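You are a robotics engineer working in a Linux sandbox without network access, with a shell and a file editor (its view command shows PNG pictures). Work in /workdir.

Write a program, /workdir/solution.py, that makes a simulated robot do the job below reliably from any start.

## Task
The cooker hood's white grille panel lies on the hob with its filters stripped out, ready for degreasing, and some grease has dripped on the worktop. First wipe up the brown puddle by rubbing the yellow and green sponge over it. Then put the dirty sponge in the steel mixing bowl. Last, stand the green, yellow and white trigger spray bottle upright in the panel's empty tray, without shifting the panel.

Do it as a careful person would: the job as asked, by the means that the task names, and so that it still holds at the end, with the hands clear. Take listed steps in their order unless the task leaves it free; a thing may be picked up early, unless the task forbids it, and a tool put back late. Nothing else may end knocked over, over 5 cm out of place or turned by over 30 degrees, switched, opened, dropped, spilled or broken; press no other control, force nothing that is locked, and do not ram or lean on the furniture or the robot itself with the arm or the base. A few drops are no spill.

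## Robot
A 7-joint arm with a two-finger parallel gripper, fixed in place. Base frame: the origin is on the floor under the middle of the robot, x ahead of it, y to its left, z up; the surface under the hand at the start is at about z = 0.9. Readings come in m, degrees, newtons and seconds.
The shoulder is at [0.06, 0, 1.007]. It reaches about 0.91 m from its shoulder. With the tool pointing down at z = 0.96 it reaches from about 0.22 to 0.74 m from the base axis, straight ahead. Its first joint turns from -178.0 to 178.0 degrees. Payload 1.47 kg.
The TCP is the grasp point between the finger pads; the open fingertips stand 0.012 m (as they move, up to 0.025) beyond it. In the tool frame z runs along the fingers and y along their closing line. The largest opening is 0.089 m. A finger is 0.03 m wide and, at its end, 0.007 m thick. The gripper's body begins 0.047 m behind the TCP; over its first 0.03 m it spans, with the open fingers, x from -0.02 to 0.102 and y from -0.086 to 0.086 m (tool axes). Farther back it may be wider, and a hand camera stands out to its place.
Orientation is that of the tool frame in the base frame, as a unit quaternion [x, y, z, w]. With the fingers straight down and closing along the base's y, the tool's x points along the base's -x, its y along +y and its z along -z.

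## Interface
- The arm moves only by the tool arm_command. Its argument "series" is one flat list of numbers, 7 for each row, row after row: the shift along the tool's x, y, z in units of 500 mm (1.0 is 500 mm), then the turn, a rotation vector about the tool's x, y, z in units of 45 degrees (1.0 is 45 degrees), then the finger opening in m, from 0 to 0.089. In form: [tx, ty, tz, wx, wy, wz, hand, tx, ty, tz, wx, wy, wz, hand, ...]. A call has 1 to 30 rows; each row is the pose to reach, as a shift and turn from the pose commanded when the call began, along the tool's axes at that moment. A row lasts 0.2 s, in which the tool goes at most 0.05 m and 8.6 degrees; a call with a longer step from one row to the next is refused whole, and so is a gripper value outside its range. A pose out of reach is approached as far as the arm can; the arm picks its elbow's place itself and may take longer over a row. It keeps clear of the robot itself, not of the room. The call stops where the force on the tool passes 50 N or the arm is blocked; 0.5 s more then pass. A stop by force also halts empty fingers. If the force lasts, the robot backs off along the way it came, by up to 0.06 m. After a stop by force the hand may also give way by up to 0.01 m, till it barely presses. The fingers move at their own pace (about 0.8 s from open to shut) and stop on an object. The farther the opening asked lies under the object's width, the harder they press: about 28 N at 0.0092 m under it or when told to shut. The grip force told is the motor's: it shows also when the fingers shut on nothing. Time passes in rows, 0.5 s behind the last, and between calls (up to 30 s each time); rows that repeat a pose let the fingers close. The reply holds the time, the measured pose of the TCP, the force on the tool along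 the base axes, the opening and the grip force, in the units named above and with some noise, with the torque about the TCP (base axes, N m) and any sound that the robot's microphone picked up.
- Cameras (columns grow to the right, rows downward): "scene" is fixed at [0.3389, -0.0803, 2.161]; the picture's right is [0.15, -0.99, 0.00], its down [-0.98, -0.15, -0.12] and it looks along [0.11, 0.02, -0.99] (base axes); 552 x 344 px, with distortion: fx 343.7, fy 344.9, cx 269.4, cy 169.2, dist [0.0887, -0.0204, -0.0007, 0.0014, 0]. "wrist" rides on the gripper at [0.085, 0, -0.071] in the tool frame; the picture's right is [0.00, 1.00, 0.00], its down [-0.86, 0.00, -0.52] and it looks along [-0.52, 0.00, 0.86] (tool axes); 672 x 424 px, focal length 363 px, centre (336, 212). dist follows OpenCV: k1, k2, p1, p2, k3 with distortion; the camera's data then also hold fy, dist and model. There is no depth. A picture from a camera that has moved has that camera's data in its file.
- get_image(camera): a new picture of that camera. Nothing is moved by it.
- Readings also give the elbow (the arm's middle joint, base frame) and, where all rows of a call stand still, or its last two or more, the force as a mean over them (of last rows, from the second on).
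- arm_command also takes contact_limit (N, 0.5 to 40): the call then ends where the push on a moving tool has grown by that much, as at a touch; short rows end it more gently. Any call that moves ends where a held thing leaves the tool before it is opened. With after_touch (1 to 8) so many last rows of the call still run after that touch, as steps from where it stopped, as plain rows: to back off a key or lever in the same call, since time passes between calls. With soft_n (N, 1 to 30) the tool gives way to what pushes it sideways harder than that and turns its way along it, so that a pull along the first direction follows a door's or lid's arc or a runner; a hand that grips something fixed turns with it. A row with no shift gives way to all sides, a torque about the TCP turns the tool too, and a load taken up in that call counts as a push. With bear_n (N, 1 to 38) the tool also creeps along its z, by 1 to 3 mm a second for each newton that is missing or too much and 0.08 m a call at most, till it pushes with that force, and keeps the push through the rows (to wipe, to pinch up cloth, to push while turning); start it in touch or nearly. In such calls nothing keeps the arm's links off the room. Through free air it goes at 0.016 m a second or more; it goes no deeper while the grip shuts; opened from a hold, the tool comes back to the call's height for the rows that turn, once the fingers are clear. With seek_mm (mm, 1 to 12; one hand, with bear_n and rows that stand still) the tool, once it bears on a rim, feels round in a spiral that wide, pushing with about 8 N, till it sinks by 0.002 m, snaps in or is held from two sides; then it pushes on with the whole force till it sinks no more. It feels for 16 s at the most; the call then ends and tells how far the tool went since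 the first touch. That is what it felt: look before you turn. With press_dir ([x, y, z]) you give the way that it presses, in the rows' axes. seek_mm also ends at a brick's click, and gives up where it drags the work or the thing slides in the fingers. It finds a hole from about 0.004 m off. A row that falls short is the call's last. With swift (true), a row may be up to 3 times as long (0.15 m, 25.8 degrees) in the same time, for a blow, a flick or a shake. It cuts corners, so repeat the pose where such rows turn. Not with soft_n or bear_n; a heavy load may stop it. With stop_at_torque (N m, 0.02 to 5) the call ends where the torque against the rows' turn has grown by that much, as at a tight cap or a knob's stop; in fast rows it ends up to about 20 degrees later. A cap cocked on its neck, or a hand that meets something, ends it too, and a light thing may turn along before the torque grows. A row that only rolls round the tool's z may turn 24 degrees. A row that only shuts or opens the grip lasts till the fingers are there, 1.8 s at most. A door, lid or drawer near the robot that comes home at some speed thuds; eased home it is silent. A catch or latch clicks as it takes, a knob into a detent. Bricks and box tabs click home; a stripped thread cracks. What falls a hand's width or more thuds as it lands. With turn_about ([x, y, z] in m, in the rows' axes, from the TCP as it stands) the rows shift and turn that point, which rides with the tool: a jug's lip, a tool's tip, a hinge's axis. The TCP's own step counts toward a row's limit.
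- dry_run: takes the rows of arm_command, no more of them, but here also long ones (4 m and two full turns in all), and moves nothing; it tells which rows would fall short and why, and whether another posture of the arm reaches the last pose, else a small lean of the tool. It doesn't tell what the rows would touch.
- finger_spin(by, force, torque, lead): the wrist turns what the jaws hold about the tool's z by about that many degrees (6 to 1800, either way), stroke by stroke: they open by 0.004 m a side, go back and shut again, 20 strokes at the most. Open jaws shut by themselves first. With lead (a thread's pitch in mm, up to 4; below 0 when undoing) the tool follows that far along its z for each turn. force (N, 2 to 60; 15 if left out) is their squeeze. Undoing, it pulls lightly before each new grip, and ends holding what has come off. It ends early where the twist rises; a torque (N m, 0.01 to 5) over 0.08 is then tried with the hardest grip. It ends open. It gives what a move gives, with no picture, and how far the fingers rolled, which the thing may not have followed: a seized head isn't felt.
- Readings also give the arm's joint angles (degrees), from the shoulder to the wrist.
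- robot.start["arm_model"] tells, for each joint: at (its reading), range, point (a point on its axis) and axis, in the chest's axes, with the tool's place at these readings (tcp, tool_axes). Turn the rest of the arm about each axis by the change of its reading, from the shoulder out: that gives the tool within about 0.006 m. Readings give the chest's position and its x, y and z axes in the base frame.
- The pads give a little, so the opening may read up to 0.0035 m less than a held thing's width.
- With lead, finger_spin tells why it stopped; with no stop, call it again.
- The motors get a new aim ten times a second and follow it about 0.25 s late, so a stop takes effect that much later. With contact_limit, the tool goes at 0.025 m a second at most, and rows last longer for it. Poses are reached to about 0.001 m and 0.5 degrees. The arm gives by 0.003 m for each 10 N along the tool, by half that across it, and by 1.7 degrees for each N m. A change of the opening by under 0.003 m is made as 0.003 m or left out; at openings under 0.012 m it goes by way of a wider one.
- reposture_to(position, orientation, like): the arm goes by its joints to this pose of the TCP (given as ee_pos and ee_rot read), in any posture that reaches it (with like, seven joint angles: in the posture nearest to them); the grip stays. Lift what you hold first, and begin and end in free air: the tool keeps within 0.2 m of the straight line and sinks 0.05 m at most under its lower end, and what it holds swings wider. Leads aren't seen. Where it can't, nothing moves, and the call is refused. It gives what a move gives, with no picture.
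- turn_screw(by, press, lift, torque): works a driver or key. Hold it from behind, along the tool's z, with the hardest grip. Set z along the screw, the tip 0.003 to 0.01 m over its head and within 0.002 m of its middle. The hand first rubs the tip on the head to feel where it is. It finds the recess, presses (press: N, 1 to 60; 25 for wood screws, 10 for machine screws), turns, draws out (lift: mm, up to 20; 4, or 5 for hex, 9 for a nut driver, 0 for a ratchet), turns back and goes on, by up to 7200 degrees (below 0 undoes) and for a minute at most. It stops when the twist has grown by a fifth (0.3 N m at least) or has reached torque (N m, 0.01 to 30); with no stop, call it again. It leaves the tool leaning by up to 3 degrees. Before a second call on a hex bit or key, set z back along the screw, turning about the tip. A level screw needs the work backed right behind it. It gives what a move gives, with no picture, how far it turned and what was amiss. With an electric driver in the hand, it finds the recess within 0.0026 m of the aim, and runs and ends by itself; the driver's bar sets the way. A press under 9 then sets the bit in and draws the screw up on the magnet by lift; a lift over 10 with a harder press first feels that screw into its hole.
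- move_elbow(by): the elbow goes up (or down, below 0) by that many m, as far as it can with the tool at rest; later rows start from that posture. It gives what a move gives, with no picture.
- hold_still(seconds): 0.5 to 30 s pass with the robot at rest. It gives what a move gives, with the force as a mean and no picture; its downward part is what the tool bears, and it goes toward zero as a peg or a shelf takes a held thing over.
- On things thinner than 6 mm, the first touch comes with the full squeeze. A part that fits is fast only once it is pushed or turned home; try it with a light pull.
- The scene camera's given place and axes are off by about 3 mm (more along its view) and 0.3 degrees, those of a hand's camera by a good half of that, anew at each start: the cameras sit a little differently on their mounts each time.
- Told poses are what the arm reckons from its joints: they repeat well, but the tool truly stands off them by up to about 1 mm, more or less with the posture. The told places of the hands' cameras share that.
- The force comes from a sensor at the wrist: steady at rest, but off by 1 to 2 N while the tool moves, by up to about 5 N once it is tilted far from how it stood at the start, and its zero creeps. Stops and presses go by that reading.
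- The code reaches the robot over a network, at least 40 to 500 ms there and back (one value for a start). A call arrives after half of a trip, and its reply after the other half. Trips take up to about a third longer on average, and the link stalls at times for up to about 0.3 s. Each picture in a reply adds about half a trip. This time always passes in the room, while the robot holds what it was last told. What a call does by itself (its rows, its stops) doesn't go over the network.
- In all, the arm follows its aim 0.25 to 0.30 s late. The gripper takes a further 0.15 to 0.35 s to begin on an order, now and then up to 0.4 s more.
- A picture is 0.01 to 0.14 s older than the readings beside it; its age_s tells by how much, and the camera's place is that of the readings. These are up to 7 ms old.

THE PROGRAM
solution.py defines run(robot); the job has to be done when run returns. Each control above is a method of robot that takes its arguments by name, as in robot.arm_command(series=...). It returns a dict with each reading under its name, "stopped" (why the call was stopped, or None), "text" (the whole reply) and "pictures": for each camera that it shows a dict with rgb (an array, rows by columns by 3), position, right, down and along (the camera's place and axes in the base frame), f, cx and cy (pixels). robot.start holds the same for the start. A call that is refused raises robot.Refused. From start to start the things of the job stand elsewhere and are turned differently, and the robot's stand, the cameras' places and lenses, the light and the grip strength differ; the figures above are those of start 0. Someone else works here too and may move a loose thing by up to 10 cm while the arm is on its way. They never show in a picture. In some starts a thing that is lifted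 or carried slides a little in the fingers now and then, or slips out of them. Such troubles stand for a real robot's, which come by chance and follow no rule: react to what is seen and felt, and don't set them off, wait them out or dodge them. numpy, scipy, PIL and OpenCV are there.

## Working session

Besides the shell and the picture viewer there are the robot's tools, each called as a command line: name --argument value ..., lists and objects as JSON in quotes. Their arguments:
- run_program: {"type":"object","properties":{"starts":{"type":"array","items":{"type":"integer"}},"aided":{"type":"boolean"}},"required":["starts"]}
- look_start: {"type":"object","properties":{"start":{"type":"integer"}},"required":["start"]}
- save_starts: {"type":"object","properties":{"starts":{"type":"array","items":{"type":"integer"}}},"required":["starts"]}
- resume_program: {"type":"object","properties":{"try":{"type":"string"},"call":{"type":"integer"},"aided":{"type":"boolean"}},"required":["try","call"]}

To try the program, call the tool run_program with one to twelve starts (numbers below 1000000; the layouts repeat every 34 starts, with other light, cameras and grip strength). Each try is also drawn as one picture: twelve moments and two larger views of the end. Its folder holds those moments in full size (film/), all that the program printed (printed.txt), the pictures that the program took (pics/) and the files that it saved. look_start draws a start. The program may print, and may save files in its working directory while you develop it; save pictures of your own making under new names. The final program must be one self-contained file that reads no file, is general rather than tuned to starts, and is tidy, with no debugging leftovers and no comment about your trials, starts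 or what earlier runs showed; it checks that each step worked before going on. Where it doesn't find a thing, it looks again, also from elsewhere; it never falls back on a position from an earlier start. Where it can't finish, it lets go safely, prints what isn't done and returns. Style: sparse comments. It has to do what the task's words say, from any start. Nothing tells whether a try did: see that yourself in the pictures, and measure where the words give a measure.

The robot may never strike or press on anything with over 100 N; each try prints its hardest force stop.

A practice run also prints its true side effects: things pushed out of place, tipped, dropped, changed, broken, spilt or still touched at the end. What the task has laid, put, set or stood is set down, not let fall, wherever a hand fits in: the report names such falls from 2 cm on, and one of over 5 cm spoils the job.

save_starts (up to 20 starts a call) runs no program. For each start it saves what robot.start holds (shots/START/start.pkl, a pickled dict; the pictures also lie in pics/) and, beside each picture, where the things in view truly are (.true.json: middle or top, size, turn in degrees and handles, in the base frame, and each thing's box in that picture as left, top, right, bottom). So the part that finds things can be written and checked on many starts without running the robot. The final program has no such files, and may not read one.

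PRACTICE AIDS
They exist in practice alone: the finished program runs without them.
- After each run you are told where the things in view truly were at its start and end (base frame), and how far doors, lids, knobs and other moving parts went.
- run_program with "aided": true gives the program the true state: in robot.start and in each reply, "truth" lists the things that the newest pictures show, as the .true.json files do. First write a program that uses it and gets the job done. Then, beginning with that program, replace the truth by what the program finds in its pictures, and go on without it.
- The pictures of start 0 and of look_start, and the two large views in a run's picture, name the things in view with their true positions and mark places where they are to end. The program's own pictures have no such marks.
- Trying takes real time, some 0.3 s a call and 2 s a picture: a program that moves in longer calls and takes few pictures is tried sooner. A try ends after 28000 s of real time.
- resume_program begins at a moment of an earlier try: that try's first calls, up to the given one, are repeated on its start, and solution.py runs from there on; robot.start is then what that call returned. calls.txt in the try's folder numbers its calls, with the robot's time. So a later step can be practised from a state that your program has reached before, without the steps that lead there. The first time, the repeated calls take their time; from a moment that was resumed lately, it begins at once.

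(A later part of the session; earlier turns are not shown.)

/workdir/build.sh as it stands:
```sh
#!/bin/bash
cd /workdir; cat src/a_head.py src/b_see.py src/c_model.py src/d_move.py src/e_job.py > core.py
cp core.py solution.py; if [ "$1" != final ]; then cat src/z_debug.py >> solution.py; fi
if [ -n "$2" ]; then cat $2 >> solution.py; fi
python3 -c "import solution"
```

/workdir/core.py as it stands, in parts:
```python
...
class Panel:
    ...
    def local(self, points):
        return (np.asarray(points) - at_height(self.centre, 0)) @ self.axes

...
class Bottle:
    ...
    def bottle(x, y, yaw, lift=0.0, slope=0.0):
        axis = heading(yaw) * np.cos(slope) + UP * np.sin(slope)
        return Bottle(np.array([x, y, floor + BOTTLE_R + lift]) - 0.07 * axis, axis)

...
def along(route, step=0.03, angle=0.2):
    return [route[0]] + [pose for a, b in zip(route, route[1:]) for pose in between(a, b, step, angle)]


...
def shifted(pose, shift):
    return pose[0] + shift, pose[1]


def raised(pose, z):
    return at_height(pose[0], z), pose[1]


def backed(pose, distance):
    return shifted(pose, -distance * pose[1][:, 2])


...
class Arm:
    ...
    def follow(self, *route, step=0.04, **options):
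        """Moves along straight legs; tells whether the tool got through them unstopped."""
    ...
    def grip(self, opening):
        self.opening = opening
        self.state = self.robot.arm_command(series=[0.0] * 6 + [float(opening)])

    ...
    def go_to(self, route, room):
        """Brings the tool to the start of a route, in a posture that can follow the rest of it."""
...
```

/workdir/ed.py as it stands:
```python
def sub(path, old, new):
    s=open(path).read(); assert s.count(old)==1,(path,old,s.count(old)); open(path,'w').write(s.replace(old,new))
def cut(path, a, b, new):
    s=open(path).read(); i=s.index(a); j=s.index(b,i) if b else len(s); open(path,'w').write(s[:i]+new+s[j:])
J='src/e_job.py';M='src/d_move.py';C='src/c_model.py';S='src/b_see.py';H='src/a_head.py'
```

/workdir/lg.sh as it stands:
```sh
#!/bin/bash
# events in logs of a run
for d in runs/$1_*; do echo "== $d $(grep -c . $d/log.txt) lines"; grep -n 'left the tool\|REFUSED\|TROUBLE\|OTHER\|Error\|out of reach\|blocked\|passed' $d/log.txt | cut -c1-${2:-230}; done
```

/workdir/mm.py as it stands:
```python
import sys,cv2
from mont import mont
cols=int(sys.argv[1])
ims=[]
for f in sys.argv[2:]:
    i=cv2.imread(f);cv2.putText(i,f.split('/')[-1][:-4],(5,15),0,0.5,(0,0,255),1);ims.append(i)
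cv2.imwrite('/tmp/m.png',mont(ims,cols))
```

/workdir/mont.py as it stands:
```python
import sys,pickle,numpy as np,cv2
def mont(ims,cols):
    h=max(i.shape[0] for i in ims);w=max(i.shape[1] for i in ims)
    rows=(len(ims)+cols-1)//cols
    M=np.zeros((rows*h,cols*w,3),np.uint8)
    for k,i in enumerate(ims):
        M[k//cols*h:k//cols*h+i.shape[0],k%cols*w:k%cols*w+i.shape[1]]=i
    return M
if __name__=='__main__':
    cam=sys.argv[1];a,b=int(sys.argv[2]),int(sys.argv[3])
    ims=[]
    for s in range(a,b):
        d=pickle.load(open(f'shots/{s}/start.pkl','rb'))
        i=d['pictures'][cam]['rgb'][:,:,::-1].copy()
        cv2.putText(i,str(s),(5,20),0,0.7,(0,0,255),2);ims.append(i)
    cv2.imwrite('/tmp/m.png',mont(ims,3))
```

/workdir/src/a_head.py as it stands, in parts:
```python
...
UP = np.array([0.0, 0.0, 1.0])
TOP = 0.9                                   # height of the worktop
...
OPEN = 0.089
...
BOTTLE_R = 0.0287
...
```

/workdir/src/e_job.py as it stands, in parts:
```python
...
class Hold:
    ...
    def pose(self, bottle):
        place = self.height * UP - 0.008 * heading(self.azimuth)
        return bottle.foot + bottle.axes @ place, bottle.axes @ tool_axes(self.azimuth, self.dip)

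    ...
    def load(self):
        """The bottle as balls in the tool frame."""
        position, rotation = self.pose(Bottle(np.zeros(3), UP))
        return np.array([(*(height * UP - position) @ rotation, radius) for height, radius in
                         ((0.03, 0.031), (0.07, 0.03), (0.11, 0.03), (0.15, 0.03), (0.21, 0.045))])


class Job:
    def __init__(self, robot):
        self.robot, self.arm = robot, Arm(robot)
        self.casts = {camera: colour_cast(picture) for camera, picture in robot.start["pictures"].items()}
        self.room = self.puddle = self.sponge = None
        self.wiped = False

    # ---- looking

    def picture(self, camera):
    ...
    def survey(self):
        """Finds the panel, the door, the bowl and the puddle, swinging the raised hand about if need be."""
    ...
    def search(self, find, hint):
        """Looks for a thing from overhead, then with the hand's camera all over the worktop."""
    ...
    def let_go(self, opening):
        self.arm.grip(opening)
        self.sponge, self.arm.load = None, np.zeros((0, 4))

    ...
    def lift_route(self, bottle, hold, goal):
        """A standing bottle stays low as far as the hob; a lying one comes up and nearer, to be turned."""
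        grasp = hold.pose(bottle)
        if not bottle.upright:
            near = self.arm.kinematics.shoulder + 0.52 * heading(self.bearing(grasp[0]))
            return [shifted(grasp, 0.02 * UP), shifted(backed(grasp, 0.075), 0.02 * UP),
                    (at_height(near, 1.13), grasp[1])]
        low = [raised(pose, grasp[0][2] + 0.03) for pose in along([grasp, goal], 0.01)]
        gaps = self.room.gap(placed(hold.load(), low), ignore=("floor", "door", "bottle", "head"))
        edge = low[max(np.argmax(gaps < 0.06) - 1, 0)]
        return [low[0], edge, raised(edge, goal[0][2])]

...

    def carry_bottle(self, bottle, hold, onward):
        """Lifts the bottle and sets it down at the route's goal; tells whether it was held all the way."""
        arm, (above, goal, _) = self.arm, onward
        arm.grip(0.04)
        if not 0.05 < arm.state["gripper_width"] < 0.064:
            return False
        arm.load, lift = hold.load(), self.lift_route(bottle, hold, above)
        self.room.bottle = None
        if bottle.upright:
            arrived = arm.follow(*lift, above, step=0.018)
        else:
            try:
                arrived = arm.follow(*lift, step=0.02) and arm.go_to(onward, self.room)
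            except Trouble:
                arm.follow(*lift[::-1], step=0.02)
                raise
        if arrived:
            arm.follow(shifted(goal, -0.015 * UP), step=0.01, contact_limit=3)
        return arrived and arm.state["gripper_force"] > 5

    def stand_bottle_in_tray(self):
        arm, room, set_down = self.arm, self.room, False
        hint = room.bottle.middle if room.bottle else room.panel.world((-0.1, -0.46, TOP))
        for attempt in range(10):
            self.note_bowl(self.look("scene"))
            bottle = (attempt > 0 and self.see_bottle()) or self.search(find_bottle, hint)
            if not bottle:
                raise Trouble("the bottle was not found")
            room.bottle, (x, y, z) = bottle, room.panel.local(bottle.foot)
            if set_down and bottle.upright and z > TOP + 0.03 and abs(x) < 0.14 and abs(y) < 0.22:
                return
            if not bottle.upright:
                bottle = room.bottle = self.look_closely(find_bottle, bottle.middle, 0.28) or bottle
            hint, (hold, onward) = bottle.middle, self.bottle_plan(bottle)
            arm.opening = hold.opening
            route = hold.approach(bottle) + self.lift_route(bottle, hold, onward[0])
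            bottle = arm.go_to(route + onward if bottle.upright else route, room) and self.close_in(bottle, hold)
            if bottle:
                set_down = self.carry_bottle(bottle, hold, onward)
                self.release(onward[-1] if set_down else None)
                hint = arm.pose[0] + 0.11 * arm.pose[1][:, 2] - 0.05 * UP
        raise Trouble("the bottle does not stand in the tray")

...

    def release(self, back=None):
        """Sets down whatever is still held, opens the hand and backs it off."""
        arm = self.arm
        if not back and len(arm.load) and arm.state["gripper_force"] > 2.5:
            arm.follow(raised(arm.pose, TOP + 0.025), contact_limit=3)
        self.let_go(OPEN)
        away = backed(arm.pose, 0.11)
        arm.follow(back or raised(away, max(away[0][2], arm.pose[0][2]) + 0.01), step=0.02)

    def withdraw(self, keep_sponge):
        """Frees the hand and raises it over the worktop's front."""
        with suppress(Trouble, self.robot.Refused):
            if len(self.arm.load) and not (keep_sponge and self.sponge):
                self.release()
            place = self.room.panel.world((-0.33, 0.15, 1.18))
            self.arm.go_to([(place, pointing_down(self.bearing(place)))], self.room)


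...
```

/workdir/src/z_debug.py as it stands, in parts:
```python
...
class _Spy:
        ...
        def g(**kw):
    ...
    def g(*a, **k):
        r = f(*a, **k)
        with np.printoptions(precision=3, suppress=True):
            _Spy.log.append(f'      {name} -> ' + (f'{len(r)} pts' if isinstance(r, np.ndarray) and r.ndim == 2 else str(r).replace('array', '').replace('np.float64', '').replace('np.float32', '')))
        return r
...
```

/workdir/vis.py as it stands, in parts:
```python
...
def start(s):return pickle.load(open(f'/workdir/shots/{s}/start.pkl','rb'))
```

```bash
cd /workdir && tail -n +48 runs/014_start30/log.txt | grep -v 'find_bowl\|find_wall' | cut -c1-215; ls runs/014_start10/pics
```

```text
31 c0.0 img scene picture
      find_bottle -> Bottle(foot=([ 0.749, -0.388,  0.9  ]), axis=([0., 0., 1.]), fit=(0.66307753891323))
32 t64.4 c0.9 arm_c go_to n17  p[0.646,-0.302,1.172] F[-0.4,-0.7,-0.1] M[0.0,-0.04,0.08] w0.0886 g0.1 q[-23,3,-7,105,-113,10,116]  
33 c0.0 img wrist picture
      find_bottle -> Bottle(foot=([ 0.751, -0.388,  0.9  ]), axis=([0., 0., 1.]), fit=(0.9087518494249633))
34 t66.4 c0.1 arm_c close_in n5  p[0.648,-0.302,1.073] F[-0.1,-0.4,-0.4] M[-0.03,-0.05,0.01] w0.0886 g0.0 q[-24,8,-3,110,-139,18,144]  
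35 c0.0 img wrist picture
      find_bottle -> Bottle(foot=([ 0.754, -0.389,  0.9  ]), axis=([0., 0., 1.]), fit=(0.9207851040909327))
36 t68.1 c0.1 arm_c close_in n4  p[0.702,-0.347,1.056] F[-0.6,-0.6,-0.2] M[-0.01,-0.04,0.08] w0.0886 g0.2 q[-26,22,-3,94,-140,16,145]  
37 c0.0 img wrist picture
      find_bottle -> Bottle(foot=([ 0.751, -0.387,  0.9  ]), axis=([0., 0., 1.]), fit=(0.8911160971539881))
38 t71.6 c0.1 arm_c close_in n3 {'contact_limit': 3} p[0.745,-0.382,1.043] F[0.1,-0.6,0.6] M[0.04,0.05,0.02] w0.0886 g0.0 q[-28,34,-3,79,-136,12,140]  
39 t73.6 c0.0 arm_c grip n1  p[0.745,-0.382,1.042] F[-0.2,-0.3,0.2] M[-0.01,-0.01,-0.01] w0.0577 g28.1 q[-28,34,-3,79,-136,12,140]  
40 t75.4 c0.0 arm_c carry_bottle n28  p[0.746,-0.382,1.116] F[-0.2,-0.4,0.4] M[0.04,0.03,0.07] w0.0395 g0.2 q[-22,32,-14,75,-110,3,118] stopped in row 5: the held thing left the tool; the commanded pose is now the m
41 t77.4 c0.0 arm_c grip n1  p[0.746,-0.382,1.116] F[-0.2,-0.8,0.3] M[0.04,0.03,0.07] w0.0889 g0.0 q[-22,32,-14,75,-110,3,118]  
42 t79.5 c0.0 arm_c release n7  p[0.663,-0.314,1.153] F[-0.2,-0.8,-0.3] M[-0.01,-0.04,0.06] w0.0889 g0.1 q[-17,8,-13,101,-117,9,122]  
43 c0.0 img scene picture
44 c0.0 img wrist picture
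      find_bottle -> Bottle(foot=([ 0.758, -0.388,  0.9  ]), axis=([0., 0., 1.]), fit=(0.9188830922664568))
45 t81.7 c0.8 arm_c go_to n2  p[0.653,-0.304,1.174] F[-0.3,-0.6,-0.2] M[-0.01,-0.04,0.06] w0.0889 g0.1 q[-17,5,-14,103,-112,9,116]  
46 c0.0 img wrist picture
      find_bottle -> Bottle(foot=([ 0.758, -0.388,  0.9  ]), axis=([0., 0., 1.]), fit=(0.9210215202227229))
47 t83.6 c0.1 arm_c close_in n5  p[0.655,-0.304,1.073] F[0.0,-0.8,-0.3] M[-0.01,-0.03,0.05] w0.0889 g0.1 q[-18,10,-9,108,-140,17,146]  
48 c0.0 img wrist picture
      find_bottle -> Bottle(foot=([ 0.761, -0.39 ,  0.9  ]), axis=([0., 0., 1.]), fit=(0.9146767981651484))
49 t85.3 c0.1 arm_c close_in n4  p[0.709,-0.349,1.056] F[-0.3,-0.8,-0.5] M[-0.03,-0.07,0.08] w0.0889 g0.1 q[-21,24,-9,92,-139,14,146]  
50 c0.0 img wrist picture
      find_bottle -> Bottle(foot=([ 0.758, -0.388,  0.9  ]), axis=([0., 0., 1.]), fit=(0.9073293364687405))
51 t88.7 c0.1 arm_c close_in n3 {'contact_limit': 3} p[0.752,-0.383,1.042] F[0.0,-0.5,0.0] M[0.01,0.0,0.01] w0.0889 g0.0 q[-22,36,-11,75,-135,9,144]  
52 t90.7 c0.0 arm_c grip n1  p[0.752,-0.383,1.042] F[-0.5,-0.9,0.4] M[0.0,-0.04,0.01] w0.0567 g28.0 q[-22,36,-11,75,-136,9,144]  
53 t93.6 c0.0 arm_c carry_bottle n28  p[0.752,-0.304,1.131] F[0.3,-1.0,-0.4] M[-0.03,-0.05,0.03] w0.0399 g0.3 q[-14,26,-17,80,-122,0,130] stopped in row 11: the held thing left the tool; the commanded pose is now th
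54 t95.1 c0.0 arm_c grip n1  p[0.753,-0.304,1.131] F[-0.2,-1.1,-0.2] M[-0.04,-0.05,0.05] w0.0889 g0.0 q[-14,26,-17,79,-122,0,130]  
55 t97.1 c0.0 arm_c release n7  p[0.662,-0.247,1.168] F[0.2,-0.7,-0.1] M[0.0,-0.01,0.02] w0.0889 g0.0 q[-9,2,-17,105,-121,6,124]  
56 c0.0 img scene picture
57 c0.0 img wrist picture
      find_bottle -> Bottle(foot=([ 0.761, -0.36 ,  0.9  ]), axis=([0., 0., 1.]), fit=(0.9109908835641579))
58 t99.5 c0.8 arm_c go_to n2  p[0.654,-0.279,1.174] F[-0.3,-0.5,0.0] M[0.01,-0.02,0.05] w0.0889 g0.0 q[-10,3,-18,105,-113,9,116]  
59 c0.0 img wrist picture
      find_bottle -> Bottle(foot=([ 0.76, -0.36,  0.9 ]), axis=([0., 0., 1.]), fit=(0.9012427515099993))
60 t101.3 c0.1 arm_c close_in n5  p[0.654,-0.279,1.073] F[-0.2,-0.8,-0.1] M[0.0,-0.03,0.07] w0.0889 g0.2 q[-11,8,-14,111,-140,18,146]  
61 c0.0 img wrist picture
      find_bottle -> Bottle(foot=([ 0.763, -0.361,  0.9  ]), axis=([0., 0., 1.]), fit=(0.9110773120514815))
62 t103.0 c0.1 arm_c close_in n4  p[0.71,-0.32,1.056] F[-0.6,-0.6,-0.1] M[0.0,-0.04,0.08] w0.0889 g0.1 q[-15,22,-13,94,-142,13,151]  
63 c0.0 img wrist picture
      find_bottle -> Bottle(foot=([ 0.76 , -0.359,  0.9  ]), axis=([0., 0., 1.]), fit=(0.9013889744065045))
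64 t106.5 c0.1 arm_c close_in n3 {'contact_limit': 3} p[0.754,-0.353,1.042] F[-0.3,-0.8,-0.3] M[-0.01,-0.05,0.07] w0.0889 g0.2 q[-17,34,-15,78,-139,8,149]  
65 t108.1 c0.0 arm_c grip n1  p[0.754,-0.353,1.042] F[-0.6,-1.2,0.1] M[-0.01,-0.06,0.05] w0.0567 g28.4 q[-17,34,-15,78,-139,8,149]  
66 t114.3 c0.0 arm_c carry_bottle n27  p[0.752,-0.006,1.13] F[-0.7,-0.2,-5.1] M[-0.03,-0.1,0.03] w0.0567 g27.7 q[-4,13,0,95,-145,5,146]  
67 t117.0 c0.0 arm_c carry_bottle n6 {'contact_limit': 3} p[0.752,-0.006,1.09] F[0.2,-0.3,-3.0] M[-0.02,-0.07,-0.02] w0.0567 g28.1 q[-4,14,2,99,-155,10,156] stopped in row 6: the force on the tool changed by as much
68 t118.4 c0.0 arm_c grip n1  p[0.752,-0.006,1.09] F[0.0,-0.4,-0.4] M[-0.03,-0.06,0.03] w0.0889 g0.1 q[-4,14,2,99,-155,10,156]  
69 t120.7 c0.0 arm_c release n8  p[0.631,0.005,1.129] F[0.0,-0.4,-0.6] M[-0.03,-0.1,0.02] w0.0889 g0.0 q[-4,-10,3,121,-152,8,154]  
70 c0.0 img scene picture
71 c0.0 img wrist picture
      find_bottle -> Bottle(foot=([ 0.765, -0.006,  0.947]), axis=([0., 0., 1.]), fit=(0.8167885324937366))
000_scene.json
000_scene.png
000_wrist.json
000_wrist.png
001_scene.json
001_scene.png
002_scene.json
002_scene.png
006_wrist.json
006_wrist.png
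015_wrist.json
015_wrist.png
016_scene.json
016_scene.png
032_wrist.json
032_wrist.png
033_scene.json
033_scene.png
035_scene.json
035_scene.png
040_wrist.json
040_wrist.png
041_scene.json
041_scene.png
042_scene.json
042_scene.png
045_wrist.json
045_wrist.png
047_wrist.json
047_wrist.png
049_wrist.json
049_wrist.png
059_scene.json
059_scene.png
060_wrist.json
060_wrist.png
061_scene.json
061_scene.png
063_wrist.json
063_wrist.png
064_scene.json
064_scene.png
066_wrist.json
066_wrist.png
067_scene.json
067_scene.png
069_wrist.json
069_wrist.png
072_wrist.json
072_wrist.png
074_wrist.json
074_wrist.png
076_wrist.json
076_wrist.png
087_scene.json
087_scene.png
088_wrist.json
088_wrist.png
```

```bash
cd /workdir && P=runs/014_start10/pics; python3 mm.py 3 $P/049_wrist.png $P/060_wrist.png $P/063_wrist.png $P/066_wrist.png $P/069_wrist.png $P/076_wrist.png; ls runs/014_start10/film; cat runs/014_start10/printed.txt
```

```text
00_0s.png
01_8s.png
02_21s.png
03_33s.png
04_49s.png
05_61s.png
06_73s.png
07_92s.png
08_100s.png
09_108s.png
10_135s.png
11_145s.png
```

View /tmp/m.png

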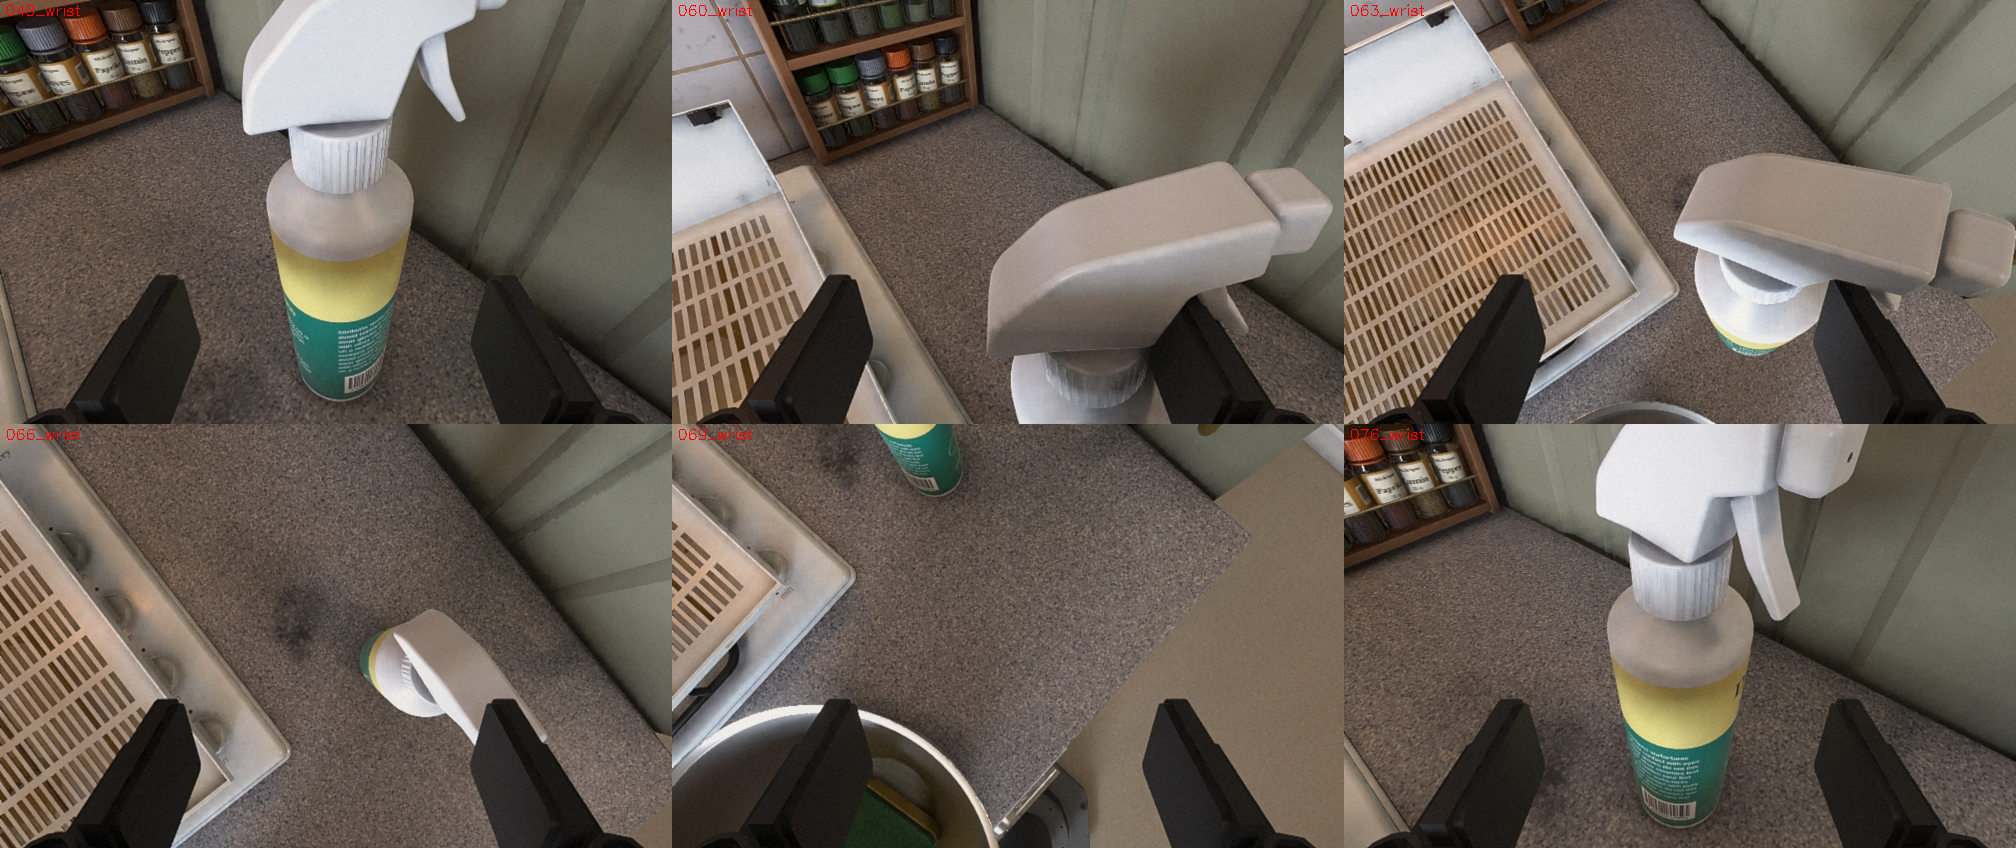

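```bash
cd /workdir && python3 - <<'E'
import re,glob
for f in sorted(glob.glob('runs/0*/log.txt')):
    v=[]
    for l in open(f):
        m=re.search(r'F\[([^\]]*)\].* w([0-9.]+) g([0-9.-]+)',l)
        if m and float(m[3])<1 and 'stopped' not in l: v.append(float(m[1].split(',')[2]))
    if v: print(f[5:-8],len(v),min(v),max(v), v[-8:])
E
```

```text
009_start0 11 -0.3 0.4 [0.1, -0.2, -0.2, 0.1, 0.4, 0.2, 0.3, 0.2]
010_start2 16 -0.6 4.9 [0.0, 0.0, -0.4, -0.1, -0.6, -0.3, -0.2, -0.2]
010_start25 22 -0.3 0.3 [0.1, 0.1, 0.0, 0.1, 0.1, 0.1, -0.1, 0.0]
010_start30 14 -0.7 0.5 [-0.1, -0.1, -0.1, -0.5, -0.2, -0.1, -0.7, -0.7]
010_start7 14 -1.2 0.2 [0.2, 0.0, -0.1, 0.2, -1.0, -1.2, -0.9, -0.8]
011_start1 4 -0.2 -0.1 [-0.1, -0.1, -0.2, -0.1]
011_start10 4 -0.2 0.1 [0.1, -0.2, 0.1, 0.0]
011_start11 4 -0.1 0.3 [0.3, -0.1, 0.0, 0.0]
011_start12 15 -0.4 0.7 [0.2, 0.3, -0.1, -0.1, 0.1, -0.4, 0.2, -0.3]
011_start13 10 -0.2 0.2 [-0.2, -0.1, 0.2, 0.2, 0.0, -0.1, 0.1, -0.2]
011_start14 10 -0.6 0.2 [0.2, -0.1, -0.3, -0.3, -0.4, -0.5, -0.6, -0.5]
011_start15 11 -0.1 2.0 [0.1, 0.0, -0.1, 0.3, 1.8, 2.0, 0.5, 0.4]
011_start3 14 -0.4 0.2 [0.0, 0.1, -0.1, 0.0, 0.1, -0.3, -0.1, -0.2]
011_start4 10 0.0 1.8 [0.3, 0.0, 0.6, 0.3, 1.7, 1.8, 1.5, 1.5]
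011_start5 4 -0.1 0.1 [-0.1, 0.0, 0.1, 0.0]
011_start6 10 -1.6 0.3 [0.2, 0.3, -0.1, -0.2, -1.3, -1.2, -1.4, -1.6]
011_start8 11 -0.6 0.3 [-0.2, -0.4, -0.5, -0.1, 0.3, 0.0, -0.1, -0.3]
013_start1 4 -0.5 0.1 [-0.4, 0.1, -0.4, -0.5]
013_start11 10 -0.2 1.0 [-0.1, 0.1, 0.0, -0.2, 0.6, 0.6, 1.0, 1.0]
014_start1 12 -0.6 0.1 [-0.1, -0.4, -0.6, -0.3, -0.5, -0.4, -0.2, -0.4]
014_start10 22 -4.3 0.7 [0.3, 0.5, 0.6, 0.7, 0.4, 0.6, 0.3, 0.0]
014_start3 16 -0.3 0.1 [-0.1, -0.2, -0.2, -0.2, -0.1, -0.3, -0.3, -0.2]
014_start30 24 -0.6 0.6 [-0.2, -0.1, 0.0, -0.1, -0.1, -0.3, -0.4, -0.6]
014_start5 15 -0.9 0.3 [-0.7, -0.8, -0.8, -0.9, -0.8, -0.8, 0.3, 0.3]
```

```bash
cd /workdir && python3 - <<'E'
from ed import *
sub(J,'''        self.wiped = False

''','''        self.wiped = False
        self.tare = None        # the upward force read with the empty hand at the bottle

''')
cut(J,'    def carry_bottle(','    def stand_bottle_in_tray','''    def bears_bottle(self):
        return self.tare is not None and self.tare - self.arm.state["contact_force"][2] > 2.2

    def carry_bottle(self, bottle, hold, onward):
        """Lifts the bottle and sets it down at the route's goal; tells whether it got there in the hand."""
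        arm, (above, goal, _) = self.arm, onward
        self.tare = arm.state["contact_force"][2]
        arm.grip(0.04)
        if not 0.05 < arm.state["gripper_width"] < 0.064:
            return False
        arm.load, lift = hold.load(), self.lift_route(bottle, hold, above)
        self.room.bottle = None
        if bottle.upright:
            arrived = arm.follow(*lift, above, step=0.018)
            if not arrived and (arm.state["gripper_force"] > 5 or self.bears_bottle()):
                # It has slid down and may hang by its head.
                higher = shifted(above, (0.2 - hold.height) * UP)
                arm.follow(raised(arm.pose, higher[0][2]), step=0.012)
                arrived = self.bears_bottle() and arm.follow(higher, step=0.012)
        else:
            try:
                arrived = arm.follow(*lift, step=0.02) and arm.go_to(onward, self.room)
            except Trouble:
                arm.follow(*lift[::-1], step=0.02)
                raise
        if not arrived:
            return False
        arm.follow(shifted(goal, -0.015 * UP), step=0.01, contact_limit=3)
        if arm.pose[0][2] > goal[0][2] + 0.015:
            # Bring the fingers back down beside the body, from under the trigger.
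            arm.grip(2 * BOTTLE_R + 0.01)
            arm.follow(goal, step=0.01, contact_limit=7)
        return True

''')
cut(J,'    def release(','    def withdraw','''    def release(self, back=None):
        """Sets down whatever is still held or hangs on the fingers, opens the hand and backs it off."""
        arm = self.arm
        for _ in range(3):
            if not back and (self.bears_bottle() or len(arm.load) and arm.state["gripper_force"] > 2.5):
                arm.follow(raised(arm.pose, TOP + 0.025), contact_limit=3)
            self.let_go(OPEN)
            if self.bears_bottle():
                arm.follow(shifted(arm.pose, -0.015 * UP), step=0.005, contact_limit=7)
            z, away = arm.pose[0][2], backed(arm.pose, 0.11)
            arm.follow(raised(backed(arm.pose, 0.035), z), back or raised(away, max(away[0][2], z) + 0.01), step=0.02)
            if not self.bears_bottle():
                break
            back = None
        self.tare = None

''')
E
./build.sh
```

```text
(no output)
```

run_program --starts '[10,16,17,18]'

```text
start 10: the program ran to its end; ended at 108 s after 49 calls; force stops 0; side effects: none; picture: runs/015_start10/film.png
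truly, at the start (base frame, m): sponge middle [0.499, 0.362, 0.916]; steel mixing bowl middle [0.419, -0.202, 0.962], turned 92.0 degrees; degreaser spray bottle middle [0.673, -0.545, 1.019], turned 61.0 degrees; grille panel tray top [0.81, -0.05, 0.947], turned -90.0 degrees; oven temperature dial middle [0.297, -0.248, 0.806], turned to 0.0 degrees (shut 0.0, open 260.0)
truly, at the end (base frame, m): sponge middle [0.404, -0.204, 0.925]; steel mixing bowl middle [0.419, -0.202, 0.962], turned 92.0 degrees; degreaser spray bottle middle [0.809, -0.059, 1.067], turned 82.0 degrees; spray trigger middle [0.805, -0.083, 1.153], turned to -0.0 degrees (shut 0.0, open 20.0); large burner cap middle [0.735, 0.085, 0.924], turned -90.0 degrees; hood grille panel middle [0.832, -0.05, 0.998], turned -90.0 degrees; small burner cap middle [0.735, -0.128, 0.924], turned -90.0 degrees; left pan support middle [0.85, 0.084, 0.925], turned -90.0 degrees; right pan support middle [0.848, -0.133, 0.925], turned -90.0 degrees; medium burner cap middle [0.96, 0.085, 0.924], turned -90.0 degrees; front left knob middle [0.665, -0.312, 0.92], turned to 0.0 degrees (shut 0.0, open 170.0); front right knob middle [0.743, -0.312, 0.92], turned to 0.0 degrees (shut 0.0, open 170.0); back left knob middle [0.821, -0.312, 0.92], turned to 0.0 degrees (shut 0.0, open 170.0); right slide bolt middle [1.039, 0.194, 1.038], slid to -0.0 (shut 0.0, open 0.012); back right knob middle [0.899, -0.312, 0.92], turned to 0.0 degrees (shut 0.0, open 170.0)
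truly, parts that move: oven temperature dial turns from 0 (shut) to 260 (open) degrees: 0 at the start, 0 to 0 on the way, 0 at the end; oven mode dial turns from 0 (shut) to 270 (open) degrees: 0 at the start, 0 to 0 on the way, 0 at the end; oven door turns from 0 (shut) to 88 (open) degrees: -0 at the start, -0 to -0 on the way, -0 at the end; kitchen door turns from 0 (shut) to 90 (open) degrees: 90 at the start, 90 to 90 on the way, 90 at the end; spray trigger turns from 0 (shut) to 20 (open) degrees: -0 at the start, -0 to -0 on the way, -0 at the end; back left knob turns from 0 (shut) to 170 (open) degrees: 0 at the start, 0 to 0 on the way, 0 at the end; back right knob turns from 0 (shut) to 170 (open) degrees: 0 at the start, 0 to 0 on the way, 0 at the end; front right knob turns from 0 (shut) to 170 (open) degrees: 0 at the start, 0 to 0 on the way, 0 at the end

start 16: the program ran to its end; ended at 86 s after 46 calls; force stops 0; side effects: none; picture: runs/015_start16/film.png
truly, at the start (base frame, m): sponge middle [0.47, 0.455, 0.916]; steel mixing bowl middle [0.449, -0.053, 0.962], turned -180.0 degrees; degreaser spray bottle middle [0.652, -0.356, 1.019], turned 133.0 degrees; grille panel tray top [0.81, 0.05, 0.947], turned -90.0 degrees; oven mode dial middle [0.297, 0.192, 0.806], turned to 0.0 degrees (shut 0.0, open 270.0)
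truly, at the end (base frame, m): sponge middle [0.425, -0.058, 0.929]; steel mixing bowl middle [0.449, -0.054, 0.962], turned -180.0 degrees; degreaser spray bottle middle [0.807, 0.047, 1.067], turned 173.0 degrees; small burner cap middle [0.735, -0.028, 0.924], turned -90.0 degrees; hood grille panel middle [0.832, 0.05, 0.998], turned -90.0 degrees; large burner cap middle [0.735, 0.185, 0.924], turned -90.0 degrees; right pan support middle [0.848, -0.033, 0.925], turned -90.0 degrees; left pan support middle [0.85, 0.184, 0.925], turned -90.0 degrees; front right knob middle [0.743, -0.212, 0.92], turned to 0.0 degrees (shut 0.0, open 170.0); medium burner cap middle [0.96, -0.028, 0.924], turned -90.0 degrees; back left knob middle [0.821, -0.212, 0.92], turned to 0.0 degrees (shut 0.0, open 170.0); medium burner cap middle [0.96, 0.185, 0.924], turned -90.0 degrees; back right knob middle [0.899, -0.212, 0.92], turned to 0.0 degrees (shut 0.0, open 170.0); right slide bolt middle [1.039, 0.294, 1.038], slid to 0.0 (shut 0.0, open 0.012); left slide bolt middle [1.039, -0.194, 1.038], slid to -0.0 (shut 0.0, open 0.012)
truly, parts that move: oven mode dial turns from 0 (shut) to 270 (open) degrees: 0 at the start, 0 to 0 on the way, 0 at the end; top drawer unit drawer slides from 0 (shut) to 475 (open) mm: 0 at the start, 0 to 0 on the way, 0 at the end; second drawer unit drawer slides from 0 (shut) to 475 (open) mm: 0 at the start, 0 to 0 on the way, 0 at the end; oven temperature dial turns from 0 (shut) to 260 (open) degrees: 0 at the start, 0 to 0 on the way, 0 at the end; oven door turns from 0 (shut) to 88 (open) degrees: -0 at the start, -0 to -0 on the way, -0 at the end; kitchen door turns from 0 (shut) to 90 (open) degrees: 90 at the start, 90 to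 90 on the way, 90 at the end; front left knob turns from 0 (shut) to 170 (open) degrees: 0 at the start, 0 to 0 on the way, 0 at the end; back left knob turns from 0 (shut) to 170 (open) degrees: 0 at the start, 0 to 0 on the way, 0 at the end

start 17: the program ran to its end; ended at 94 s after 46 calls; force stops 0; side effects: none; picture: runs/015_start17/film.png
truly, at the start (base frame, m): sponge middle [0.531, 0.294, 0.916]; steel mixing bowl middle [0.46, -0.23, 0.962], turned -90.0 degrees; degreaser spray bottle middle [0.637, -0.579, 1.019], turned -137.0 degrees; grille panel tray top [0.81, -0.05, 0.947], turned -90.0 degrees
truly, at the end (base frame, m): sponge middle [0.439, -0.24, 0.929]; steel mixing bowl middle [0.46, -0.23, 0.962], turned -90.0 degrees; degreaser spray bottle middle [0.803, -0.044, 1.067], turned -96.0 degrees; spray trigger middle [0.805, -0.02, 1.153], turned to -0.0 degrees (shut 0.0, open 20.0); small burner cap middle [0.735, -0.128, 0.924], turned -90.0 degrees; large burner cap middle [0.735, 0.085, 0.924], turned -90.0 degrees; hood grille panel middle [0.832, -0.05, 0.998], turned -90.0 degrees; right pan support middle [0.848, -0.133, 0.925], turned -90.0 degrees; left pan support middle [0.85, 0.084, 0.925], turned -90.0 degrees; front right knob middle [0.743, -0.312, 0.92], turned to 0.0 degrees (shut 0.0, open 170.0); medium burner cap middle [0.96, -0.128, 0.924], turned -90.0 degrees; medium burner cap middle [0.96, 0.085, 0.924], turned -90.0 degrees; back left knob middle [0.821, -0.312, 0.92], turned to 0.0 degrees (shut 0.0, open 170.0); back right knob middle [0.899, -0.312, 0.92], turned to 0.0 degrees (shut 0.0, open 170.0); right slide bolt middle [1.039, 0.194, 1.038], slid to 0.0 (shut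 0.0, open 0.012)
truly, parts that move: top drawer unit drawer slides from 0 (shut) to 475 (open) mm: 0 at the start, 0 to 0 on the way, 0 at the end; oven mode dial turns from 0 (shut) to 270 (open) degrees: 0 at the start, 0 to 0 on the way, 0 at the end; second drawer unit drawer slides from 0 (shut) to 475 (open) mm: 0 at the start, 0 to 0 on the way, 0 at the end; oven temperature dial turns from 0 (shut) to 260 (open) degrees: 0 at the start, 0 to 0 on the way, 0 at the end; spray trigger turns from 0 (shut) to 20 (open) degrees: -0 at the start, -0 to -0 on the way, -0 at the end; kitchen door turns from 0 (shut) to 90 (open) degrees: 90 at the start, 90 to 90 on the way, 90 at the end; front left knob turns from 0 (shut) to 170 (open) degrees: 0 at the start, 0 to 0 on the way, 0 at the end; front right knob turns from 0 (shut) to 170 (open) degrees: 0 at the start, 0 to 0 on the way, 0 at the end

start 18: the program ran to its end; ended at 107 s after 47 calls; force stops 0; side effects: none; picture: runs/015_start18/film.png
truly, at the start (base frame, m): sponge middle [0.319, 0.229, 0.916]; steel mixing bowl middle [0.401, -0.155, 0.962], turned 3.0 degrees; degreaser spray bottle middle [0.615, -0.571, 1.019], turned -158.0 degrees; grille panel tray top [0.76, -0.05, 0.947], turned -90.0 degrees
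truly, at the end (base frame, m): sponge middle [0.393, -0.15, 0.922]; steel mixing bowl middle [0.401, -0.155, 0.962], turned 3.0 degrees; degreaser spray bottle middle [0.761, -0.032, 1.067], turned -110.0 degrees; spray trigger middle [0.77, -0.009, 1.153], turned to -0.0 degrees (shut 0.0, open 20.0); large burner cap middle [0.685, 0.085, 0.924], turned -90.0 degrees; small burner cap middle [0.685, -0.128, 0.924], turned -90.0 degrees; hood grille panel middle [0.782, -0.05, 0.998], turned -90.0 degrees; left pan support middle [0.8, 0.084, 0.925], turned -90.0 degrees; right pan support middle [0.798, -0.133, 0.925], turned -90.0 degrees; medium burner cap middle [0.91, 0.085, 0.924], turned -90.0 degrees; medium burner cap middle [0.91, -0.128, 0.924], turned -90.0 degrees; front right knob middle [0.693, -0.312, 0.92], turned to 0.0 degrees (shut 0.0, open 170.0); back left knob middle [0.771, -0.312, 0.92], turned to 0.0 degrees (shut 0.0, open 170.0); back right knob middle [0.849, -0.312, 0.92], turned to 0.0 degrees (shut 0.0, open 170.0); right slide bolt middle [0.989, 0.194, 1.038], slid to 0.0 (shut 0.0, open 0.012)
truly, parts that move: oven mode dial turns from 0 (shut) to 270 (open) degrees: 0 at the start, 0 to 0 on the way, 0 at the end; top drawer unit drawer slides from 0 (shut) to 475 (open) mm: 0 at the start, 0 to 0 on the way, 0 at the end; oven temperature dial turns from 0 (shut) to 260 (open) degrees: 0 at the start, 0 to 0 on the way, 0 at the end; oven door turns from 0 (shut) to 88 (open) degrees: -0 at the start, -0 to -0 on the way, -0 at the end; kitchen door turns from 0 (shut) to 90 (open) degrees: 90 at the start, 90 to 90 on the way, 90 at the end; spray trigger turns from 0 (shut) to 20 (open) degrees: -0 at the start, -0 to -0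 on the way, -0 at the end; front right knob turns from 0 (shut) to 170 (open) degrees: 0 at the start, 0 to 0 on the way, 0 at the end; back left knob turns from 0 (shut) to 170 (open) degrees: 0 at the start, 0 to 0 on the way, 0 at the end
```

```bash
cd /workdir && ./lg.sh 015; for s in 10 16 17 18; do echo == $s; grep 'carry_bottle\|release\| grip ' runs/015_start$s/log.txt | tail -9 | cut -c1-200; done
```

```text
== runs/015_start10 76 lines
== runs/015_start16 73 lines
== runs/015_start17 73 lines
== runs/015_start18 74 lines
== 10
28 t70.2 c0.0 arm_c grip n1  p[0.403,-0.204,0.944] F[0.0,0.1,0.2] M[-0.01,0.0,0.0] w0.0742 g0.1 q[-42,-12,10,134,3,58,-44]  
40 t88.8 c0.0 arm_c grip n1  p[0.673,-0.533,1.043] F[-1.0,-0.4,1.1] M[0.02,0.04,-0.04] w0.0576 g27.7 q[-71,49,42,69,-139,10,110]  
41 t95.4 c0.0 arm_c carry_bottle n29  p[0.776,-0.146,1.13] F[-0.5,-0.5,-4.2] M[0.04,0.03,0.04] w0.0576 g28.2 q[-50,24,48,95,-116,29,107]  
42 t97.7 c0.0 arm_c carry_bottle n7  p[0.803,-0.043,1.13] F[0.1,0.2,-4.3] M[0.05,0.03,-0.05] w0.0573 g27.4 q[-39,28,49,92,-114,36,103]  
43 t99.2 c0.0 arm_c carry_bottle n6 {'contact_limit': 3} p[0.802,-0.043,1.122] F[-0.1,-0.2,-2.5] M[0.08,0.01,0.0] w0.0573 g27.5 q[-39,28,48,92,-115,36,104] stopped in row 2: the force on the tool chan
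44 t100.7 c0.0 arm_c grip n1  p[0.802,-0.043,1.123] F[-0.2,-0.1,0.0] M[0.03,-0.04,-0.01] w0.0675 g0.1 q[-39,28,48,92,-115,36,104]  
45 t102.9 c0.0 arm_c carry_bottle n4 {'contact_limit': 7} p[0.802,-0.043,1.088] F[-0.4,0.1,0.1] M[0.01,-0.03,-0.01] w0.0675 g0.0 q[-38,29,47,94,-120,38,110]  
46 t104.5 c0.0 arm_c grip n1  p[0.802,-0.043,1.088] F[-0.3,0.1,0.2] M[0.01,-0.01,-0.02] w0.0883 g0.0 q[-38,29,47,94,-120,38,110]  
47 t107.0 c0.0 arm_c release n8  p[0.693,0.005,1.129] F[-0.3,0.0,0.1] M[0.02,-0.02,0.0] w0.0883 g0.0 q[-44,0,50,115,-108,29,117]  
== 16
8 t11.5 c0.0 arm_c grip n1  p[0.472,0.457,0.935] F[-0.2,-0.3,3.6] M[0.01,0.01,0.0] w0.0424 g9.1 q[47,30,2,82,-1,68,-8]  
27 t54.6 c0.0 arm_c grip n1  p[0.424,-0.058,0.946] F[0.3,0.0,0.1] M[0.0,0.06,0.0] w0.0752 g0.0 q[17,-20,-24,139,-10,60,-13]  
39 t71.6 c0.0 arm_c grip n1  p[0.643,-0.346,1.043] F[-1.2,-0.6,2.9] M[0.28,0.25,0.11] w0.0576 g27.3 q[-43,14,14,109,-145,22,147]  
40 t78.1 c0.0 arm_c carry_bottle n29  p[0.788,0.033,1.132] F[-1.4,-0.9,-2.1] M[0.05,0.34,0.11] w0.0576 g26.2 q[-23,21,26,90,-129,9,122]  
41 t79.2 c0.0 arm_c carry_bottle n2  p[0.794,0.05,1.132] F[-1.0,-0.3,-1.9] M[0.01,0.35,0.05] w0.0576 g27.2 q[-22,22,26,88,-128,8,120]  
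42 t81.9 c0.0 arm_c carry_bottle n6 {'contact_limit': 3} p[0.794,0.049,1.09] F[-1.5,-0.7,0.1] M[0.02,0.34,0.08] w0.0576 g26.5 q[-24,25,31,91,-140,13,129] stopped in row 6: the force on the tool change
43 t83.4 c0.0 arm_c grip n1  p[0.793,0.05,1.09] F[-1.0,-0.8,2.4] M[0.03,0.33,0.11] w0.0888 g0.1 q[-24,25,31,91,-139,13,129]  
44 t85.7 c0.0 arm_c release n8  p[0.673,0.051,1.13] F[-0.7,-0.7,2.5] M[0.03,0.36,0.09] w0.0888 g0.1 q[-34,-2,36,112,-152,7,154]  
== 17
8 t13.6 c0.0 arm_c grip n1  p[0.535,0.296,0.935] F[0.2,-0.1,4.0] M[-0.04,0.02,0.0] w0.0424 g8.9 q[6,21,31,98,-12,64,23]  
27 t62.3 c0.0 arm_c grip n1  p[0.44,-0.239,0.948] F[0.2,0.1,0.4] M[-0.02,0.02,0.0] w0.0752 g0.1 q[-15,-3,-17,123,-1,59,-61]  
39 t78.2 c0.0 arm_c grip n1  p[0.631,-0.582,1.042] F[-0.9,0.7,0.2] M[-0.02,-0.02,-0.03] w0.0575 g27.9 q[-40,42,-11,67,-125,6,135]  
40 t84.8 c0.0 arm_c carry_bottle n29  p[0.751,-0.204,1.13] F[0.1,0.2,-4.4] M[0.02,0.03,-0.05] w0.0573 g28.1 q[-22,18,2,89,-134,4,134]  
41 t87.4 c0.0 arm_c carry_bottle n10  p[0.799,-0.051,1.132] F[0.1,0.1,-4.6] M[0.01,-0.01,-0.02] w0.0573 g27.7 q[-13,22,6,84,-132,3,130]  
42 t90.0 c0.0 arm_c carry_bottle n6 {'contact_limit': 3} p[0.799,-0.052,1.093] F[0.2,0.1,-3.2] M[0.01,0.05,-0.02] w0.0568 g27.3 q[-18,24,13,87,-143,8,140] stopped in row 5: the force on the tool chang
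43 t91.4 c0.0 arm_c grip n1  p[0.799,-0.052,1.093] F[0.1,0.3,-0.1] M[0.01,0.01,-0.04] w0.0888 g0.1 q[-18,24,14,87,-143,8,139]  
44 t93.6 c0.0 arm_c release n8  p[0.68,-0.033,1.129] F[0.1,0.3,0.1] M[0.01,0.03,-0.04] w0.0888 g0.0 q[-23,-1,18,111,-150,7,151]  
== 18
9 t19.1 c0.0 arm_c grip n1  p[0.321,0.226,0.935] F[-0.3,0.2,4.5] M[0.01,0.04,0.0] w0.0416 g9.1 q[34,-23,7,145,3,57,-52]  
28 t66.8 c0.0 arm_c grip n1  p[0.387,-0.151,0.944] F[0.4,0.0,0.0] M[0.0,0.06,0.0] w0.0751 g0.2 q[-1,-21,-22,140,-9,60,-34]  
40 t88.3 c0.0 arm_c grip n1  p[0.605,-0.569,1.042] F[-0.1,0.3,-0.1] M[0.06,0.0,-0.09] w0.0572 g27.7 q[-47,35,-1,77,-137,11,140]  
41 t95.1 c0.0 arm_c carry_bottle n29  p[0.711,-0.191,1.13] F[0.2,0.2,-5.2] M[0.0,-0.03,-0.09] w0.0572 g28.1 q[-33,10,15,99,-142,6,140]  
42 t98.3 c0.0 arm_c carry_bottle n10  p[0.753,-0.039,1.131] F[0.1,0.1,-5.0] M[0.01,-0.01,-0.09] w0.0572 g28.0 q[-26,14,22,96,-140,6,136]  
43 t101.3 c0.0 arm_c carry_bottle n6 {'contact_limit': 3} p[0.753,-0.038,1.09] F[0.8,0.4,-3.1] M[0.04,-0.04,-0.13] w0.0572 g28.0 q[-25,15,22,100,-150,12,146] stopped in row 6: the force on the tool ch
44 t103.1 c0.0 arm_c grip n1  p[0.753,-0.038,1.09] F[0.3,0.4,-0.2] M[0.01,0.02,-0.11] w0.0889 g0.1 q[-25,15,22,100,-150,12,146]  
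45 t105.7 c0.0 arm_c release n8  p[0.634,-0.021,1.129] F[0.6,0.2,0.0] M[0.02,0.07,-0.08] w0.0889 g0.1 q[-26,-10,22,120,-158,7,162]  
```

```bash
cd /workdir && python3 - <<'E'
from ed import *
sub(J,"return [low[0], edge, raised(edge, goal[0][2])]","return [low[0], edge, raised(edge, goal[0][2] + 0.02)]")
cut(J,'''        if not arrived:
            return False
        arm.follow(shifted(goal''','    def stand_bottle_in_tray','''        return arrived and self.set_bottle_down(goal)

    def set_bottle_down(self, goal):
        """Lowers the bottle until part of its weight is taken; tells whether it is still gripped then."""
        arm, hanging = self.arm, self.arm.state["contact_force"][2]
        for _ in range(3):
            arm.follow(shifted(goal, -0.015 * UP), step=0.01, contact_limit=3)
            if not arm.state["stopped"] or arm.state["contact_force"][2] > hanging + 0.8:
                break
        gripped = arm.state["gripper_force"] > 5
        if arm.pose[0][2] > goal[0][2] + 0.015 and goal[1][2, 0] > 0.8:
            # Bring the fingers back down beside the body, from under the trigger.
            arm.grip(2 * BOTTLE_R + 0.01)
            arm.follow(goal, step=0.01, contact_limit=7)
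        return gripped

''')
E
cat > t_slip.py <<'E'


import zlib
def _bottle_only(robot):
    rng = np.random.default_rng(zlib.crc32(np.asarray(robot.start["pictures"]["scene"]["rgb"]).tobytes()))
    job = Job(robot); job.survey()
    arm = job.arm; real = arm.follow; done = []
    def follow(*route, step=0.04, **o):
        if step == 0.018 and not done:
            done.append(1)
            poses = along([arm.pose, *route], step, 0.07)[1:]
            side = np.array([job.room.panel.local(p)[1] for p, _ in poses])
            y = rng.uniform(-0.37, -0.2)
            k = max(int(np.argmax(side > y)), 4)
            if k > 14: real(*poses[:k - 8], step=0.0181); poses = poses[k - 8:]; k = 8
            position, rotation = arm.pose
            rows = [[*(rotation.T @ (p - position) / 0.5), *(Rotation.from_matrix(rotation.T @ r).as_rotvec() / (np.pi / 4)),
                     0.063 if k - 2 <= i < k else 0.04] for i, (p, r) in enumerate(poses[:k + 2])]
            arm.state = robot.arm_command(series=[float(v) for row in rows for v in row])
            print('slip at', round(y, 3), arm.state["gripper_width"], arm.state["gripper_force"], arm.state["contact_force"])
            return False
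        return real(*route, step=step, **o)
    arm.follow = follow
    for last in (False, True):
        try:
            job.stand_bottle_in_tray(); break
        except (Trouble, robot.Refused) as t:
            print('trouble', t); job.withdraw(False)
_run = _bottle_only
E
./build.sh dbg t_slip.py
```

```text
(no output)
```

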